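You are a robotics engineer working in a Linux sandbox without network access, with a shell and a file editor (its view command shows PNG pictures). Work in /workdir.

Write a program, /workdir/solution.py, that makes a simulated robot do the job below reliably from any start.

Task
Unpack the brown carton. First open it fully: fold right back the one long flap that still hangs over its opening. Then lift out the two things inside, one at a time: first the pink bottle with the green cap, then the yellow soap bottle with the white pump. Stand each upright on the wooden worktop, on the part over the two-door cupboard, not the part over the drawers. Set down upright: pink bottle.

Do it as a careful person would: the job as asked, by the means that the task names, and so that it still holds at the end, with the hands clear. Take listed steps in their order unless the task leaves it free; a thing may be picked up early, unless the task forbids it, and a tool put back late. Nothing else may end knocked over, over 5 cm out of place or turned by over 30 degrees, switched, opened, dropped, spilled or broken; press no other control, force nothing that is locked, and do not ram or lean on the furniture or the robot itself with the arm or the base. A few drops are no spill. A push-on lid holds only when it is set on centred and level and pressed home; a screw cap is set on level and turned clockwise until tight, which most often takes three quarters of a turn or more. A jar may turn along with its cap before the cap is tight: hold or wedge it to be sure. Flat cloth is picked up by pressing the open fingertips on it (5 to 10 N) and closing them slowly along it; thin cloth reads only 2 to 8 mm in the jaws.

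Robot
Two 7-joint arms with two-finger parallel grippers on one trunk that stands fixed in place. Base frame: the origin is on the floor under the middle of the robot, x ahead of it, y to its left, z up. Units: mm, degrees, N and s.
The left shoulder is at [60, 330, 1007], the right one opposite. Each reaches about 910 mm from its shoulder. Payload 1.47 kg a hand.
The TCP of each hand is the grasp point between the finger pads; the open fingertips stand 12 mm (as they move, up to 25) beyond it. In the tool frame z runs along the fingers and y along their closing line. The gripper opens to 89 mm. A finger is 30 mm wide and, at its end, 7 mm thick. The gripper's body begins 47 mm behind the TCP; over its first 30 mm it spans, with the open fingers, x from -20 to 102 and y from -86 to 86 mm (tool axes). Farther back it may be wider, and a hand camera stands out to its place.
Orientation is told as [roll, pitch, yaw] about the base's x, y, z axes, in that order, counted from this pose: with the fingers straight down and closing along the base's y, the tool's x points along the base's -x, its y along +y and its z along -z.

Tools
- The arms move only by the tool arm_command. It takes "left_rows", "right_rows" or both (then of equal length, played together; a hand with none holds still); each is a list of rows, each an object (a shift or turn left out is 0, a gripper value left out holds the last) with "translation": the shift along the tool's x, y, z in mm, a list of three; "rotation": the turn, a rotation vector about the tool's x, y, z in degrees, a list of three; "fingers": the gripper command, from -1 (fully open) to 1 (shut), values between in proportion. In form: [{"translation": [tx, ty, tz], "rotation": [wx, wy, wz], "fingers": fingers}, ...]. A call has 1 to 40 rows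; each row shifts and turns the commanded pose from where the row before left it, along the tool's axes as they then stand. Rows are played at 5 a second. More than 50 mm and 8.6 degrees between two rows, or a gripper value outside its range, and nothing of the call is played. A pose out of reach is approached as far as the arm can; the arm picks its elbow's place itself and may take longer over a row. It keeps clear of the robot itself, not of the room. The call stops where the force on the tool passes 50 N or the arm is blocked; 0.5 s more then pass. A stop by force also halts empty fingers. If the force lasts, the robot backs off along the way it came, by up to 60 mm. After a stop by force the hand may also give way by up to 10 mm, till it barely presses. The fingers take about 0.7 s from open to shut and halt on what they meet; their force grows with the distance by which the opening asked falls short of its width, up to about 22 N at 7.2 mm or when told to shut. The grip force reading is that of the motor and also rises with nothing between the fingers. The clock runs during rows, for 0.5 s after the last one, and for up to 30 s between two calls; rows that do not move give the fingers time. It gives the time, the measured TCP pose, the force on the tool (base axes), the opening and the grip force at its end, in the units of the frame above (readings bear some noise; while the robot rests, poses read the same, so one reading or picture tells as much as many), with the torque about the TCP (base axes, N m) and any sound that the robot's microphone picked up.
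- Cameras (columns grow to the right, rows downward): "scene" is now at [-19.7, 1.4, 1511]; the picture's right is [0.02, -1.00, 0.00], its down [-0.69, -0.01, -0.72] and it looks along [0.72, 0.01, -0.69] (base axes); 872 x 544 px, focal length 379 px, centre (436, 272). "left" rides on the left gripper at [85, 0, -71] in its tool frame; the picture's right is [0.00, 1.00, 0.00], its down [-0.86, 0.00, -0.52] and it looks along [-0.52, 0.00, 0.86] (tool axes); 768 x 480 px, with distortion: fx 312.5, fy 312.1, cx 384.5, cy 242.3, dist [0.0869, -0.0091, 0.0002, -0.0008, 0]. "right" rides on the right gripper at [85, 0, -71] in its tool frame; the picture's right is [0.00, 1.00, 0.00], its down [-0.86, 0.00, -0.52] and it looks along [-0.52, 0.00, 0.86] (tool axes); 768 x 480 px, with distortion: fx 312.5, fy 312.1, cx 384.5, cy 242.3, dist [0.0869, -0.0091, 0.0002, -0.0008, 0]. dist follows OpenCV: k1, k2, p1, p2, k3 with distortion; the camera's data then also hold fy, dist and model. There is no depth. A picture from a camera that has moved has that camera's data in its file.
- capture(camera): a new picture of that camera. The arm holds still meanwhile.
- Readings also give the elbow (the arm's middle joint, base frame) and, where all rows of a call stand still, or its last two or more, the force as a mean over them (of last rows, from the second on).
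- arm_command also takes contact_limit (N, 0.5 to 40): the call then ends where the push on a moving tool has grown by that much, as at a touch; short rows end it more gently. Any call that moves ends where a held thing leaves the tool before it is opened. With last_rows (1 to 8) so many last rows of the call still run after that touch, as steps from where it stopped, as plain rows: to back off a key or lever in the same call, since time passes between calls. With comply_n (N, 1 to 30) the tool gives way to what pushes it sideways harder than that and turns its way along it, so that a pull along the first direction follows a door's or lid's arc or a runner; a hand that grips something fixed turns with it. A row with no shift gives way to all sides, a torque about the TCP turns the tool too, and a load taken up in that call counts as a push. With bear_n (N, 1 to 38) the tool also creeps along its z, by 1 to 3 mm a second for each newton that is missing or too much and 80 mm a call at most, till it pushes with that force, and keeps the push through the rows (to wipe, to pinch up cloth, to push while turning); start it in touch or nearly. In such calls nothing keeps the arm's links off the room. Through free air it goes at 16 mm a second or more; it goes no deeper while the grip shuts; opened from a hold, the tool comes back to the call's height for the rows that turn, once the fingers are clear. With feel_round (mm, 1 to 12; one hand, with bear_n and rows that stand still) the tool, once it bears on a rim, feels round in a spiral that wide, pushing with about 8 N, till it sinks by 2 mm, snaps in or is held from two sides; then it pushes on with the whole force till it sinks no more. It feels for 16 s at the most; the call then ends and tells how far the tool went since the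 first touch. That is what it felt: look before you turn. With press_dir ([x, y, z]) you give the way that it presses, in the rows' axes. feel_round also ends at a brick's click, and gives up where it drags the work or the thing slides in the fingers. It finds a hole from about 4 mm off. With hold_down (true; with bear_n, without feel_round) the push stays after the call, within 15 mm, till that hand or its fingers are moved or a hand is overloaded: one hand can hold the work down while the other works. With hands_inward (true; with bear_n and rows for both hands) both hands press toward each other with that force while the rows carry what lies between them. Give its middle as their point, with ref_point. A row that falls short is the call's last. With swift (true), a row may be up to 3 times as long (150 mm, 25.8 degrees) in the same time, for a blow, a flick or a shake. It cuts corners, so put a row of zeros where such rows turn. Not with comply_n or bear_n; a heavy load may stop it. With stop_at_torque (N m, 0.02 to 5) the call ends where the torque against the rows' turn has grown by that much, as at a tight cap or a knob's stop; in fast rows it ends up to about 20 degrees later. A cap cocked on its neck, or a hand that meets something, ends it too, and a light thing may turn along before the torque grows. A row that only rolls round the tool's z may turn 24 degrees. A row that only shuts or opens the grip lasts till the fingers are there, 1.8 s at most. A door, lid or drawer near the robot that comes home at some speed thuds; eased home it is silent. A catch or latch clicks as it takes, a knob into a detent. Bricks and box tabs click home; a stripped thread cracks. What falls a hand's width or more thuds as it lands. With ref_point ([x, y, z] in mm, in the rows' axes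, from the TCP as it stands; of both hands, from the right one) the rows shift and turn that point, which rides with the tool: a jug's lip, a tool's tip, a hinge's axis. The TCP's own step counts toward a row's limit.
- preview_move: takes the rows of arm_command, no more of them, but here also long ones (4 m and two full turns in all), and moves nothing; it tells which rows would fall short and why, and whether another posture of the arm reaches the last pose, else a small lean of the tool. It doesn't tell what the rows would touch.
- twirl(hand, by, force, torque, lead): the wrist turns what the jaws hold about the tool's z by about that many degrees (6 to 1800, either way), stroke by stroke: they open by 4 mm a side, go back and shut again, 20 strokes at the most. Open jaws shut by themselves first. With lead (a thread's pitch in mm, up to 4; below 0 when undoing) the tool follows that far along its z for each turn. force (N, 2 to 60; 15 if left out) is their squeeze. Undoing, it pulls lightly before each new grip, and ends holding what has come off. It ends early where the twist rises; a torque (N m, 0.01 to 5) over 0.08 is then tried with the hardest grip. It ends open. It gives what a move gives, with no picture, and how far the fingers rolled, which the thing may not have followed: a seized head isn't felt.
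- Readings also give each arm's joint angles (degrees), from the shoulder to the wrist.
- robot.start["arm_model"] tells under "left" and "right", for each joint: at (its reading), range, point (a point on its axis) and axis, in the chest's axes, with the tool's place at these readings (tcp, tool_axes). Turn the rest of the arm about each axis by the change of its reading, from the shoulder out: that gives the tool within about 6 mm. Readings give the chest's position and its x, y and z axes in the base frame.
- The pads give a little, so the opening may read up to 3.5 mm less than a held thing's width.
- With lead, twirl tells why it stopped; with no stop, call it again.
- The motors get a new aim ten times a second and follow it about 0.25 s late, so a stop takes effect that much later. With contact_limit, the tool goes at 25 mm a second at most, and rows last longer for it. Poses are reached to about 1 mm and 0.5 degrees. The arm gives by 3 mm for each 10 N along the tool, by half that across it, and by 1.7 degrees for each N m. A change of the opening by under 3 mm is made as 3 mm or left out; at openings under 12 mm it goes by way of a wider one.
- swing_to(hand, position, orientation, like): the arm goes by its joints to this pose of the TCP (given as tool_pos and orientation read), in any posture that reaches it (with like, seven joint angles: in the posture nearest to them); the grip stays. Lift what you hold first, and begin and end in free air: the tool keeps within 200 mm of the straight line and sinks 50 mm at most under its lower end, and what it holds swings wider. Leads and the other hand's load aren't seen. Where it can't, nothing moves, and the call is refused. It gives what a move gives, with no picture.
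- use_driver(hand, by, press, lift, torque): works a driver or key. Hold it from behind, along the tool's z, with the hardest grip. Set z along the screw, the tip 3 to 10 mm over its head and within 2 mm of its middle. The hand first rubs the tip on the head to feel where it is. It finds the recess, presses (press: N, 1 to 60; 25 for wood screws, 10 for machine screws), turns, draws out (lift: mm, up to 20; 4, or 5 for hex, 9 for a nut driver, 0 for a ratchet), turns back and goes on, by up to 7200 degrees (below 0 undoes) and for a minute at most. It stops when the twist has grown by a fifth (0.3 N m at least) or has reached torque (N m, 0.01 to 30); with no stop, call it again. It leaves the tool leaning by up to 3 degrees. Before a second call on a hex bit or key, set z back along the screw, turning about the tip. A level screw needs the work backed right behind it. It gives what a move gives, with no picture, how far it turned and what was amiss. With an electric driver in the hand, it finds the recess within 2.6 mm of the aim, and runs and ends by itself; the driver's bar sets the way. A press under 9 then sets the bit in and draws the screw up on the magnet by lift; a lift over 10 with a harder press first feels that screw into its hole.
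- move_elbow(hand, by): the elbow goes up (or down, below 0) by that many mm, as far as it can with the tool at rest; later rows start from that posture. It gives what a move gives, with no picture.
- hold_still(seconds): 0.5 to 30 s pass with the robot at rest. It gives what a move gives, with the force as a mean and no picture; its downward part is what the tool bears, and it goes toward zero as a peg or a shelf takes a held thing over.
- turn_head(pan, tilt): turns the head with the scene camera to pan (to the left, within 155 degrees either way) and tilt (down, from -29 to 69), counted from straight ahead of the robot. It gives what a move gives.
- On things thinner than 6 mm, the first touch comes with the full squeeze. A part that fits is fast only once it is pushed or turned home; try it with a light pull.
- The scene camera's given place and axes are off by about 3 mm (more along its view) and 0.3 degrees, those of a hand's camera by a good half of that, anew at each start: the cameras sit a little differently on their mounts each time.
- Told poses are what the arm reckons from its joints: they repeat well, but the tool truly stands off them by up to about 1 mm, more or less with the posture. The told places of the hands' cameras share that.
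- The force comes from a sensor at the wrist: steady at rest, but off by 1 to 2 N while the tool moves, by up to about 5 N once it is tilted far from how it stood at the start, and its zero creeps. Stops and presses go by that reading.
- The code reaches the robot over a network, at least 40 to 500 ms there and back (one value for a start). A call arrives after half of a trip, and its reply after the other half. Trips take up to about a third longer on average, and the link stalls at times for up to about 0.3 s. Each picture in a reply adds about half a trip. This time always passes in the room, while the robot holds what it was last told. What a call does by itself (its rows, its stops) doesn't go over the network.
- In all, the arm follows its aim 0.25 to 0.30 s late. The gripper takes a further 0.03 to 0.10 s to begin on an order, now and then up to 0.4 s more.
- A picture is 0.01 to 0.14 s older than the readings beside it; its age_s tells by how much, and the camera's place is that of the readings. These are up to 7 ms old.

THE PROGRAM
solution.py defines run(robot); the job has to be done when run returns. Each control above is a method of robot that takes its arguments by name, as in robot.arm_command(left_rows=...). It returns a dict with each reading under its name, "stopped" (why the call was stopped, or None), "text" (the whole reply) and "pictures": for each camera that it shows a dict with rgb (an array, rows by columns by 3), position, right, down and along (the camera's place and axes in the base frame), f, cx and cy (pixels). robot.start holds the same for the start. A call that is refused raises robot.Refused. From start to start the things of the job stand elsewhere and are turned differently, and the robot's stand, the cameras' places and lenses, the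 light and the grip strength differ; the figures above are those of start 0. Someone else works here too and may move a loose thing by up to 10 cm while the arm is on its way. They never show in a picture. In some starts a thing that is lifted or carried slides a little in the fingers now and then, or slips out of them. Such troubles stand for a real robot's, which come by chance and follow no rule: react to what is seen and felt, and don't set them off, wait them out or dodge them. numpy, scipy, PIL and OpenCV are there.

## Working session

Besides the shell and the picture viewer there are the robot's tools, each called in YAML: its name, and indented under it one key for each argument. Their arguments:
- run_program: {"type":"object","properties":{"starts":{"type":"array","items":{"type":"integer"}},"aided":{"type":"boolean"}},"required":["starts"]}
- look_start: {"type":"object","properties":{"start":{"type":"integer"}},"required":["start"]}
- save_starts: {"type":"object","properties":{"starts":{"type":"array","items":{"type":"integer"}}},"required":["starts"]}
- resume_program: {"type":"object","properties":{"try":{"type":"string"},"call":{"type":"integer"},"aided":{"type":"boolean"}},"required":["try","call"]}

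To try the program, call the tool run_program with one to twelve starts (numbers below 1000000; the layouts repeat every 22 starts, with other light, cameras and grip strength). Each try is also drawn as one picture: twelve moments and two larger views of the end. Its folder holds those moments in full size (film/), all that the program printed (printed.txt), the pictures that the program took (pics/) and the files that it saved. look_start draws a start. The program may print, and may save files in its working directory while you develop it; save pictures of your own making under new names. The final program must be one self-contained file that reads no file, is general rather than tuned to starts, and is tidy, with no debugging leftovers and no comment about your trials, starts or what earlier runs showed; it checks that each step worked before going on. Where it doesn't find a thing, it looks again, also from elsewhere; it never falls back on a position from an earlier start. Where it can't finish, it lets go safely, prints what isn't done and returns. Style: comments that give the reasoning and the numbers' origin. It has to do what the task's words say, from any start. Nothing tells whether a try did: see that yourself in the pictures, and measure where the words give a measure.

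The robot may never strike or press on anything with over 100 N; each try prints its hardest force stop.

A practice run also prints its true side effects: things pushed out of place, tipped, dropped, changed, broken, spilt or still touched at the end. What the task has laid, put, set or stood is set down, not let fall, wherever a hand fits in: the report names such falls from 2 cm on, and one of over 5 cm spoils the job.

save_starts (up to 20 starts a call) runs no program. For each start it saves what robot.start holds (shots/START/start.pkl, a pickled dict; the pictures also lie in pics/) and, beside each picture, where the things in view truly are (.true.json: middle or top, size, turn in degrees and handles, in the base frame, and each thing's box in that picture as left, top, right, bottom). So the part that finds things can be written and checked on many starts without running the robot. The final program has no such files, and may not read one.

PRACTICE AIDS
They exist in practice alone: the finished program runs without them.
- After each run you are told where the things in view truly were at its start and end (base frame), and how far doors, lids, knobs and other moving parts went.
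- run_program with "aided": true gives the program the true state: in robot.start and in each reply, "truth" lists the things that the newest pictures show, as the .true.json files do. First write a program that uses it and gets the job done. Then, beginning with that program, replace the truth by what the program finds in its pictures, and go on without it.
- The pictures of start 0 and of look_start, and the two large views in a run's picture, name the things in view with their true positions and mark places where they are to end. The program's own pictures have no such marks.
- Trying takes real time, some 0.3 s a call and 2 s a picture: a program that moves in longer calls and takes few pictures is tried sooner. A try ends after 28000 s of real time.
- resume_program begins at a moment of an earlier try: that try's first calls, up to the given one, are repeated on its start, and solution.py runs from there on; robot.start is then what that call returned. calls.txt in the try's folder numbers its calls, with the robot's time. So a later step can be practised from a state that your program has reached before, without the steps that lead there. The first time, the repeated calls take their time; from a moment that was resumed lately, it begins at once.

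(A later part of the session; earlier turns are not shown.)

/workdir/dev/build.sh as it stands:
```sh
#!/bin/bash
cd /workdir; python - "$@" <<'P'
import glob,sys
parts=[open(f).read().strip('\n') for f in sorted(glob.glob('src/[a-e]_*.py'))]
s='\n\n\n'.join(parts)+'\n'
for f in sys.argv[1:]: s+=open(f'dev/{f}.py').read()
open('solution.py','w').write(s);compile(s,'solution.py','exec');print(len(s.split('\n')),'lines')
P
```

run_program:
  starts: [152,158,164,170]
  aided: true

```text
start 152: the program ran to its end; ended at 196 s after 96 calls; force stops 0; side effects: none; picture: runs/036_start152/film.png
truly, at the start (base frame, mm): right outer carton flap middle [712.0, -50.0, 1076.0], turned to 35.0 degrees (shut 0.0, open 170.0); conditioner bottle middle [666.0, 0.0, 972.0], turned 0.0 degrees; hand soap bottle middle [666.0, -100.0, 945.0], turned 0.0 degrees; left outer carton flap middle [552.0, -50.0, 1060.0], turned to 170.0 degrees (shut 0.0, open 170.0); rear inner carton flap middle [666.0, 101.0, 1056.0], turned to 170.0 degrees (shut 0.0, open 170.0); conditioner bottle flip lid middle [666.0, 0.0, 1075.0], turned to -0.0 degrees (shut 0.0, open 150.0); front inner carton flap middle [666.0, -201.0, 1056.0], turned to 170.0 degrees (shut 0.0, open 170.0)
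truly, at the end (base frame, mm): right outer carton flap middle [780.0, -50.0, 1060.0], turned to 170.0 degrees (shut 0.0, open 170.0); conditioner bottle middle [583.0, 445.0, 967.0], turned 10.0 degrees; supply cupboard worktop top [798.0, 50.0, 870.0], turned -90.0 degrees; hand soap bottle middle [666.0, -100.0, 945.0], turned 0.0 degrees; conditioner bottle flip lid middle [583.0, 445.0, 1070.0], turned to -0.0 degrees (shut 0.0, open 150.0); front inner carton flap middle [666.0, -201.0, 1056.0], turned to 170.0 degrees (shut 0.0, open 170.0)
truly, parts that move: right outer carton flap turns from 0 (shut) to 170 (open) degrees: 35 at the start, 35 to 170 on the way, 170 at the end; left outer carton flap turns from 0 (shut) to 170 (open) degrees: 170 at the start, 170 to 170 on the way, 170 at the end; rear inner carton flap turns from 0 (shut) to 170 (open) degrees: 170 at the start, 170 to 170 on the way, 170 at the end; conditioner bottle flip lid turns from 0 (shut) to 150 (open) degrees: -0 at the start, -0 to 0.1 on the way, -0 at the end; front inner carton flap turns from 0 (shut) to 170 (open) degrees: 170 at the start, 170 to 170 on the way, 170 at the end; soap pump slides from 0 (shut) to 13 (open) mm: -0 at the start, -0 to -0 on the way, -0 at the end; spray bottle trigger turns from 0 (shut) to 20 (open) degrees: -0 at the start, -0 to -0 on the way, -0 at the end; ink pad lid turns from 0 (shut) to 180 (open) degrees: 180 at the start, 180 to 180 on the way, 180 at the end
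TESTDROP pink bottle [713. 223. 870.] -19
Looking for it, as the pink bottle slipped out of the fingers.
Done: the carton is open and both bottles stand on the worktop over the cupboard.

start 158: the program ran to its end; ended at 97 s after 48 calls; force stops 0; side effects: conditioner tipped; conditioner was dropped, not set down; conditioner bottle was let fall 5 cm into its place; picture: runs/036_start158/film.png
truly, at the start (base frame, mm): right outer carton flap middle [706.0, -50.0, 1076.0], turned to 35.0 degrees (shut 0.0, open 170.0); conditioner bottle middle [660.0, 0.0, 972.0], turned 0.0 degrees; hand soap bottle middle [660.0, -100.0, 945.0], turned 0.0 degrees; left outer carton flap middle [546.0, -50.0, 1060.0], turned to 170.0 degrees (shut 0.0, open 170.0); rear inner carton flap middle [660.0, 101.0, 1056.0], turned to 170.0 degrees (shut 0.0, open 170.0); conditioner bottle flip lid middle [660.0, 0.0, 1075.0], turned to -0.0 degrees (shut 0.0, open 150.0); soap pump middle [654.0, -104.0, 1033.0], slid to -0.0 (shut 0.0, open 13.0); front inner carton flap middle [660.0, -201.0, 1056.0], turned to 170.0 degrees (shut 0.0, open 170.0)
truly, at the end (base frame, mm): right outer carton flap middle [774.0, -50.0, 1060.0], turned to 170.0 degrees (shut 0.0, open 170.0); conditioner bottle middle [827.0, 276.0, 907.0], turned 114.0 degrees; supply cupboard worktop top [798.0, 50.0, 870.0], turned -90.0 degrees; hand soap bottle middle [660.0, -100.0, 945.0], turned 0.0 degrees; front inner carton flap middle [660.0, -201.0, 1056.0], turned to 170.0 degrees (shut 0.0, open 170.0)
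truly, parts that move: right outer carton flap turns from 0 (shut) to 170 (open) degrees: 35 at the start, 35 to 170 on the way, 170 at the end; left outer carton flap turns from 0 (shut) to 170 (open) degrees: 170 at the start, 170 to 170 on the way, 170 at the end; rear inner carton flap turns from 0 (shut) to 170 (open) degrees: 170 at the start, 170 to 170 on the way, 170 at the end; conditioner bottle flip lid turns from 0 (shut) to 150 (open) degrees: -0 at the start, -0 to 0.1 on the way, -0 at the end; soap pump slides from 0 (shut) to 13 (open) mm: -0 at the start, -0 to -0 on the way, -0 at the end; front inner carton flap turns from 0 (shut) to 170 (open) degrees: 170 at the start, 170 to 170 on the way, 170 at the end; spray bottle trigger turns from 0 (shut) to 20 (open) degrees: -0 at the start, -0 to -0 on the way, -0 at the end; ink pad lid turns from 0 (shut) to 180 (open) degrees: 180 at the start, 180 to 180 on the way, 180 at the end
TESTDROP pink bottle [709. 226. 872.] 27
Looking for it, as the pink bottle slipped out of the fingers.
Stopped, as the pink bottle lies where it can't be stood up. Not done: stand the pink bottle on the worktop; stand the soap bottle on the worktop.

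start 164: the program ran to its end; ended at 193 s after 86 calls; force stops 0; side effects: none; picture: runs/036_start164/film.png
truly, at the start (base frame, mm): right outer carton flap middle [650.0, -50.0, 1076.0], turned to 35.0 degrees (shut 0.0, open 170.0); conditioner bottle middle [604.0, 0.0, 972.0], turned 0.0 degrees; hand soap bottle middle [604.0, -100.0, 945.0], turned 0.0 degrees; left outer carton flap middle [490.0, -50.0, 1060.0], turned to 170.0 degrees (shut 0.0, open 170.0); front inner carton flap middle [604.0, -201.0, 1056.0], turned to 170.0 degrees (shut 0.0, open 170.0); soap pump middle [598.0, -104.0, 1033.0], slid to -0.0 (shut 0.0, open 13.0); conditioner bottle flip lid middle [604.0, 0.0, 1075.0], turned to -0.0 degrees (shut 0.0, open 150.0); rear inner carton flap middle [604.0, 101.0, 1056.0], turned to 170.0 degrees (shut 0.0, open 170.0); printed carton middle [604.0, -50.0, 961.0], turned 0.0 degrees
truly, at the end (base frame, mm): right outer carton flap middle [718.0, -50.0, 1060.0], turned to 170.0 degrees (shut 0.0, open 170.0); conditioner bottle middle [580.0, 442.0, 968.0], turned 17.0 degrees; supply cupboard worktop top [798.0, 50.0, 870.0], turned -90.0 degrees; hand soap bottle middle [604.0, -100.0, 945.0], turned 0.0 degrees; conditioner bottle flip lid middle [580.0, 443.0, 1070.0], turned to -0.0 degrees (shut 0.0, open 150.0); front inner carton flap middle [604.0, -201.0, 1056.0], turned to 170.0 degrees (shut 0.0, open 170.0); left outer carton flap middle [490.0, -50.0, 1060.0], turned to 170.0 degrees (shut 0.0, open 170.0); rear inner carton flap middle [604.0, 101.0, 1056.0], turned to 170.0 degrees (shut 0.0, open 170.0)
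truly, parts that move: right outer carton flap turns from 0 (shut) to 170 (open) degrees: 35 at the start, 35 to 170 on the way, 170 at the end; left outer carton flap turns from 0 (shut) to 170 (open) degrees: 170 at the start, 170 to 170 on the way, 170 at the end; front inner carton flap turns from 0 (shut) to 170 (open) degrees: 170 at the start, 170 to 170 on the way, 170 at the end; soap pump slides from 0 (shut) to 13 (open) mm: -0 at the start, -0 to -0 on the way, -0 at the end; conditioner bottle flip lid turns from 0 (shut) to 150 (open) degrees: -0 at the start, -0 to 0.1 on the way, -0 at the end; rear inner carton flap turns from 0 (shut) to 170 (open) degrees: 170 at the start, 170 to 170 on the way, 170 at the end; spray bottle trigger turns from 0 (shut) to 20 (open) degrees: -0 at the start, -0 to -0 on the way, -0 at the end; ink pad lid turns from 0 (shut) to 180 (open) degrees: 180 at the start, 180 to 180 on the way, 180 at the end
TESTDROP pink bottle [703. 263. 872.] 1
Looking for it, as the pink bottle slipped out of the fingers.
Done: the carton is open and both bottles stand on the worktop over the cupboard.

start 170: the program ran to its end; ended at 268 s after 111 calls; force stops 0; side effects: none; picture: runs/036_start170/film.png
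truly, at the start (base frame, mm): right outer carton flap middle [678.0, 0.0, 1076.0], turned to 35.0 degrees (shut 0.0, open 170.0); conditioner bottle middle [632.0, 50.0, 972.0], turned 0.0 degrees; hand soap bottle middle [632.0, -50.0, 945.0], turned 0.0 degrees; left outer carton flap middle [518.0, 0.0, 1060.0], turned to 170.0 degrees (shut 0.0, open 170.0); rear inner carton flap middle [632.0, 151.0, 1056.0], turned to 170.0 degrees (shut 0.0, open 170.0); conditioner bottle flip lid middle [632.0, 50.0, 1075.0], turned to -0.0 degrees (shut 0.0, open 150.0); soap pump middle [626.0, -54.0, 1033.0], slid to -0.0 (shut 0.0, open 13.0); front inner carton flap middle [632.0, -151.0, 1056.0], turned to 170.0 degrees (shut 0.0, open 170.0); printed carton middle [632.0, 0.0, 961.0], turned 0.0 degrees
truly, at the end (base frame, mm): right outer carton flap middle [746.0, 0.0, 1060.0], turned to 170.0 degrees (shut 0.0, open 170.0); conditioner bottle middle [574.0, 384.0, 967.0], turned 139.0 degrees; supply cupboard worktop top [798.0, 100.0, 870.0], turned -90.0 degrees; hand soap bottle middle [632.0, -50.0, 945.0], turned 0.0 degrees; conditioner bottle flip lid middle [574.0, 385.0, 1070.0], turned to -0.0 degrees (shut 0.0, open 150.0); front inner carton flap middle [632.0, -151.0, 1056.0], turned to 170.0 degrees (shut 0.0, open 170.0); rear inner carton flap middle [632.0, 151.0, 1056.0], turned to 170.0 degrees (shut 0.0, open 170.0)
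truly, parts that move: right outer carton flap turns from 0 (shut) to 170 (open) degrees: 35 at the start, 35 to 170 on the way, 170 at the end; left outer carton flap turns from 0 (shut) to 170 (open) degrees: 170 at the start, 170 to 170 on the way, 170 at the end; rear inner carton flap turns from 0 (shut) to 170 (open) degrees: 170 at the start, 170 to 170 on the way, 170 at the end; conditioner bottle flip lid turns from 0 (shut) to 150 (open) degrees: -0 at the start, -0 to 0.2 on the way, -0 at the end; soap pump slides from 0 (shut) to 13 (open) mm: -0 at the start, -0 to -0 on the way, -0 at the end; front inner carton flap turns from 0 (shut) to 170 (open) degrees: 170 at the start, 170 to 170 on the way, 170 at the end; spray bottle trigger turns from 0 (shut) to 20 (open) degrees: -0 at the start, -0 to -0 on the way, -0 at the end; ink pad lid turns from 0 (shut) to 180 (open) degrees: 180 at the start, 180 to 180 on the way, 180 at the end
TESTDROP pink bottle [699. 272. 870.] 19
Looking for it, as the pink bottle slipped out of the fingers.
Done: the carton is open and both bottles stand on the worktop over the cupboard.
```

```bash
cd /workdir; cat dev/toppletest.py; dev/build.sh toppletest logwrap
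```

```text
# ---- dev: topple each bottle gently once, after it has touched down, to exercise the recovery ----
import os
_rng = np.random.default_rng(int.from_bytes(os.urandom(4), 'little'))
_set_down, _dropped = Job.set_down, set()
def _topple(self, foot, yaw):
    hold = self.hold; kind = hold.grip.kind; arm = hold.arm
    if kind.name in _dropped or self.carton.contains(foot):
        return _set_down(self, foot, yaw)
    _dropped.add(kind.name)
    if kind is SOAP:
        yaw = _rng.uniform(-85, -60); heading = yaw - 90; foot = foot + (25, 20, 0); tilt = 38
    else:
        yaw = _rng.uniform(45, 60); heading = yaw + 90; tilt = 22; foot = foot + (0, 30, 0)
    _set_down(self, foot, yaw)
    pivot = foot + (kind.half_width - 3) * turn(UP, heading)[:, 0]; ax = turn(UP, heading)[:, 1]
    p, a = arm.position, arm.axes
    arm.move([(pivot + turn(ax, t) @ (p - pivot) + 2 * UP, turn(ax, t) @ a) for t in np.linspace(0, tilt, 6)[1:]])
    arm.set_opening(88)
    print('TESTDROP', kind.name, np.round(foot), round(heading))
    self.readings[arm.name + '_opening'] = 0.0
    self.check_hold()
Job.set_down = _topple
_raisings, _seen = Righting.raisings, set()
def _plan_slide_first(self, start, _plan=Righting.plan):
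    if self.lie.kind.name not in _seen and SLIDE_FIRST:
        _seen.add(self.lie.kind.name)
        self.raisings = lambda s: iter(()) if s is start else _raisings(self, s)
        try: return _plan(self, start)
        except GiveUp: del self.raisings
    return _plan(self, start)
Righting.plan = _plan_slide_first
SLIDE_FIRST = False
1783 lines
```

run_program:
  starts: [151,155,163]
  aided: true

```text
start 151: the program ran to its end; ended at 228 s after 126 calls; force stops 0; side effects: hand soap tipped; hand soap on the floor; hand soap was dropped, not set down; something was spilt; picture: runs/037_start151/film.png
truly, at the start (base frame, mm): right outer carton flap middle [676.0, -50.0, 1076.0], turned to 35.0 degrees (shut 0.0, open 170.0); conditioner bottle middle [630.0, 0.0, 972.0], turned 0.0 degrees; hand soap bottle middle [630.0, -100.0, 945.0], turned 0.0 degrees; left outer carton flap middle [516.0, -50.0, 1060.0], turned to 170.0 degrees (shut 0.0, open 170.0); rear inner carton flap middle [630.0, 101.0, 1056.0], turned to 170.0 degrees (shut 0.0, open 170.0); conditioner bottle flip lid middle [630.0, 0.0, 1075.0], turned to -0.0 degrees (shut 0.0, open 150.0); front inner carton flap middle [630.0, -201.0, 1056.0], turned to 170.0 degrees (shut 0.0, open 170.0); soap pump middle [624.0, -104.0, 1033.0], slid to -0.0 (shut 0.0, open 13.0); printed carton middle [630.0, -50.0, 961.0], turned 0.0 degrees
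truly, at the end (base frame, mm): right outer carton flap middle [744.0, -47.0, 1060.0], turned to 170.0 degrees (shut 0.0, open 170.0); conditioner bottle middle [591.0, 366.0, 967.0], turned -123.0 degrees; supply cupboard worktop top [798.0, 50.0, 870.0], turned -90.0 degrees; hand soap bottle middle [66.0, -629.0, 28.0], turned 134.0 degrees; conditioner bottle flip lid middle [590.0, 366.0, 1070.0], turned to -0.0 degrees (shut 0.0, open 150.0); front inner carton flap middle [631.0, -198.0, 1056.0], turned to 170.0 degrees (shut 0.0, open 170.0); left outer carton flap middle [517.0, -47.0, 1060.0], turned to 170.0 degrees (shut 0.0, open 170.0)
truly, parts that move: right outer carton flap turns from 0 (shut) to 170 (open) degrees: 35 at the start, 35 to 170 on the way, 170 at the end; left outer carton flap turns from 0 (shut) to 170 (open) degrees: 170 at the start, 170 to 170 on the way, 170 at the end; rear inner carton flap turns from 0 (shut) to 170 (open) degrees: 170 at the start, 170 to 170 on the way, 170 at the end; conditioner bottle flip lid turns from 0 (shut) to 150 (open) degrees: -0 at the start, -0 to -0 on the way, -0 at the end; front inner carton flap turns from 0 (shut) to 170 (open) degrees: 170 at the start, 170 to 170 on the way, 170 at the end; soap pump slides from 0 (shut) to 13 (open) mm: -0 at the start, -0 to -0 on the way, -0 at the end; spray bottle trigger turns from 0 (shut) to 20 (open) degrees: -0 at the start, -0 to -0 on the way, -0 at the end; ink pad lid turns from 0 (shut) to 180 (open) degrees: 180 at the start, 180 to 180 on the way, 180 at the end
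TESTDROP pink bottle [740. 223. 868.] 142
Looking for it, as the pink bottle slipped out of the fingers.
TESTDROP soap bottle [ 621. -299.  868.] -154
Looking for it, as the soap bottle slipped out of the fingers.
Stopped, as the soap bottle isn't seen standing in the carton. Not done: stand the soap bottle on the worktop.

start 155: the program ran to its end; ended at 235 s after 112 calls; force stops 0; side effects: none; picture: runs/037_start155/film.png
truly, at the start (base frame, mm): right outer carton flap middle [733.0, -50.0, 1076.0], turned to 35.0 degrees (shut 0.0, open 170.0); conditioner bottle middle [687.0, 0.0, 972.0], turned 0.0 degrees; hand soap bottle middle [687.0, -100.0, 945.0], turned 0.0 degrees; left outer carton flap middle [573.0, -50.0, 1060.0], turned to 170.0 degrees (shut 0.0, open 170.0); rear inner carton flap middle [687.0, 101.0, 1056.0], turned to 170.0 degrees (shut 0.0, open 170.0); conditioner bottle flip lid middle [687.0, 0.0, 1075.0], turned to -0.0 degrees (shut 0.0, open 150.0); front inner carton flap middle [687.0, -201.0, 1056.0], turned to 170.0 degrees (shut 0.0, open 170.0); soap pump middle [681.0, -104.0, 1033.0], slid to -0.0 (shut 0.0, open 13.0)
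truly, at the end (base frame, mm): right outer carton flap middle [803.0, -51.0, 1060.0], turned to 170.0 degrees (shut 0.0, open 170.0); conditioner bottle middle [583.0, 358.0, 967.0], turned 12.0 degrees; hand soap bottle middle [565.0, -313.0, 940.0], turned -166.0 degrees; conditioner bottle flip lid middle [583.0, 358.0, 1070.0], turned to -0.0 degrees (shut 0.0, open 150.0); soap pump middle [569.0, -308.0, 1028.0], slid to -0.0 (shut 0.0, open 13.0)
truly, parts that move: right outer carton flap turns from 0 (shut) to 170 (open) degrees: 35 at the start, 35 to 170 on the way, 170 at the end; left outer carton flap turns from 0 (shut) to 170 (open) degrees: 170 at the start, 170 to 170 on the way, 170 at the end; rear inner carton flap turns from 0 (shut) to 170 (open) degrees: 170 at the start, 170 to 170 on the way, 170 at the end; conditioner bottle flip lid turns from 0 (shut) to 150 (open) degrees: -0 at the start, -0 to 0.1 on the way, -0 at the end; front inner carton flap turns from 0 (shut) to 170 (open) degrees: 170 at the start, 170 to 170 on the way, 170 at the end; soap pump slides from 0 (shut) to 13 (open) mm: -0 at the start, -0 to -0 on the way, -0 at the end; spray bottle trigger turns from 0 (shut) to 20 (open) degrees: -0 at the start, -0 to -0 on the way, -0 at the end; ink pad lid turns from 0 (shut) to 180 (open) degrees: 180 at the start, 180 to 180 on the way, 180 at the end
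TESTDROP pink bottle [742. 229. 872.] 143
Looking for it, as the pink bottle slipped out of the fingers.
TESTDROP soap bottle [ 647. -285.  872.] -164
Looking for it, as the soap bottle slipped out of the fingers.
Done: the carton is open and both bottles stand on the worktop over the cupboard.

start 163: the program ran to its end; ended at 236 s after 114 calls; force stops 0; side effects: stamp was pushed out of place; picture: runs/037_start163/film.png
truly, at the start (base frame, mm): right outer carton flap middle [776.0, 29.0, 1076.0], turned to 35.0 degrees (shut 0.0, open 170.0); conditioner bottle middle [730.0, 79.0, 972.0], turned 0.0 degrees; hand soap bottle middle [730.0, -21.0, 945.0], turned 0.0 degrees; left outer carton flap middle [616.0, 29.0, 1060.0], turned to 170.0 degrees (shut 0.0, open 170.0); conditioner bottle flip lid middle [730.0, 79.0, 1075.0], turned to -0.0 degrees (shut 0.0, open 150.0); front inner carton flap middle [730.0, -122.0, 1056.0], turned to 170.0 degrees (shut 0.0, open 170.0); rear inner carton flap middle [730.0, 180.0, 1056.0], turned to 170.0 degrees (shut 0.0, open 170.0); soap pump middle [724.0, -25.0, 1033.0], slid to -0.0 (shut 0.0, open 13.0)
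truly, at the end (base frame, mm): right outer carton flap middle [846.0, 26.0, 1060.0], turned to 170.0 degrees (shut 0.0, open 170.0); conditioner bottle middle [731.0, 310.0, 967.0], turned -93.0 degrees; hand soap bottle middle [613.0, -209.0, 940.0], turned 153.0 degrees; soap pump middle [620.0, -208.0, 1028.0], slid to -0.0 (shut 0.0, open 13.0); conditioner bottle flip lid middle [730.0, 310.0, 1070.0], turned to -0.0 degrees (shut 0.0, open 150.0)
truly, parts that move: right outer carton flap turns from 0 (shut) to 170 (open) degrees: 35 at the start, 35 to 170 on the way, 170 at the end; left outer carton flap turns from 0 (shut) to 170 (open) degrees: 170 at the start, 170 to 170 on the way, 170 at the end; conditioner bottle flip lid turns from 0 (shut) to 150 (open) degrees: -0 at the start, -0 to 0.1 on the way, -0 at the end; front inner carton flap turns from 0 (shut) to 170 (open) degrees: 170 at the start, 170 to 170 on the way, 170 at the end; rear inner carton flap turns from 0 (shut) to 170 (open) degrees: 170 at the start, 170 to 170 on the way, 170 at the end; soap pump slides from 0 (shut) to 13 (open) mm: -0 at the start, -0 to -0 on the way, -0 at the end; spray bottle trigger turns from 0 (shut) to 20 (open) degrees: -0 at the start, -0 to -0 on the way, -0 at the end; ink pad lid turns from 0 (shut) to 180 (open) degrees: 180 at the start, 180 to 180 on the way, 180 at the end
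TESTDROP pink bottle [734. 306. 873.] 143
Looking for it, as the pink bottle slipped out of the fingers.
TESTDROP soap bottle [ 709. -208.  873.] -174
Looking for it, as the soap bottle slipped out of the fingers.
Done: the carton is open and both bottles stand on the worktop over the cupboard.
```

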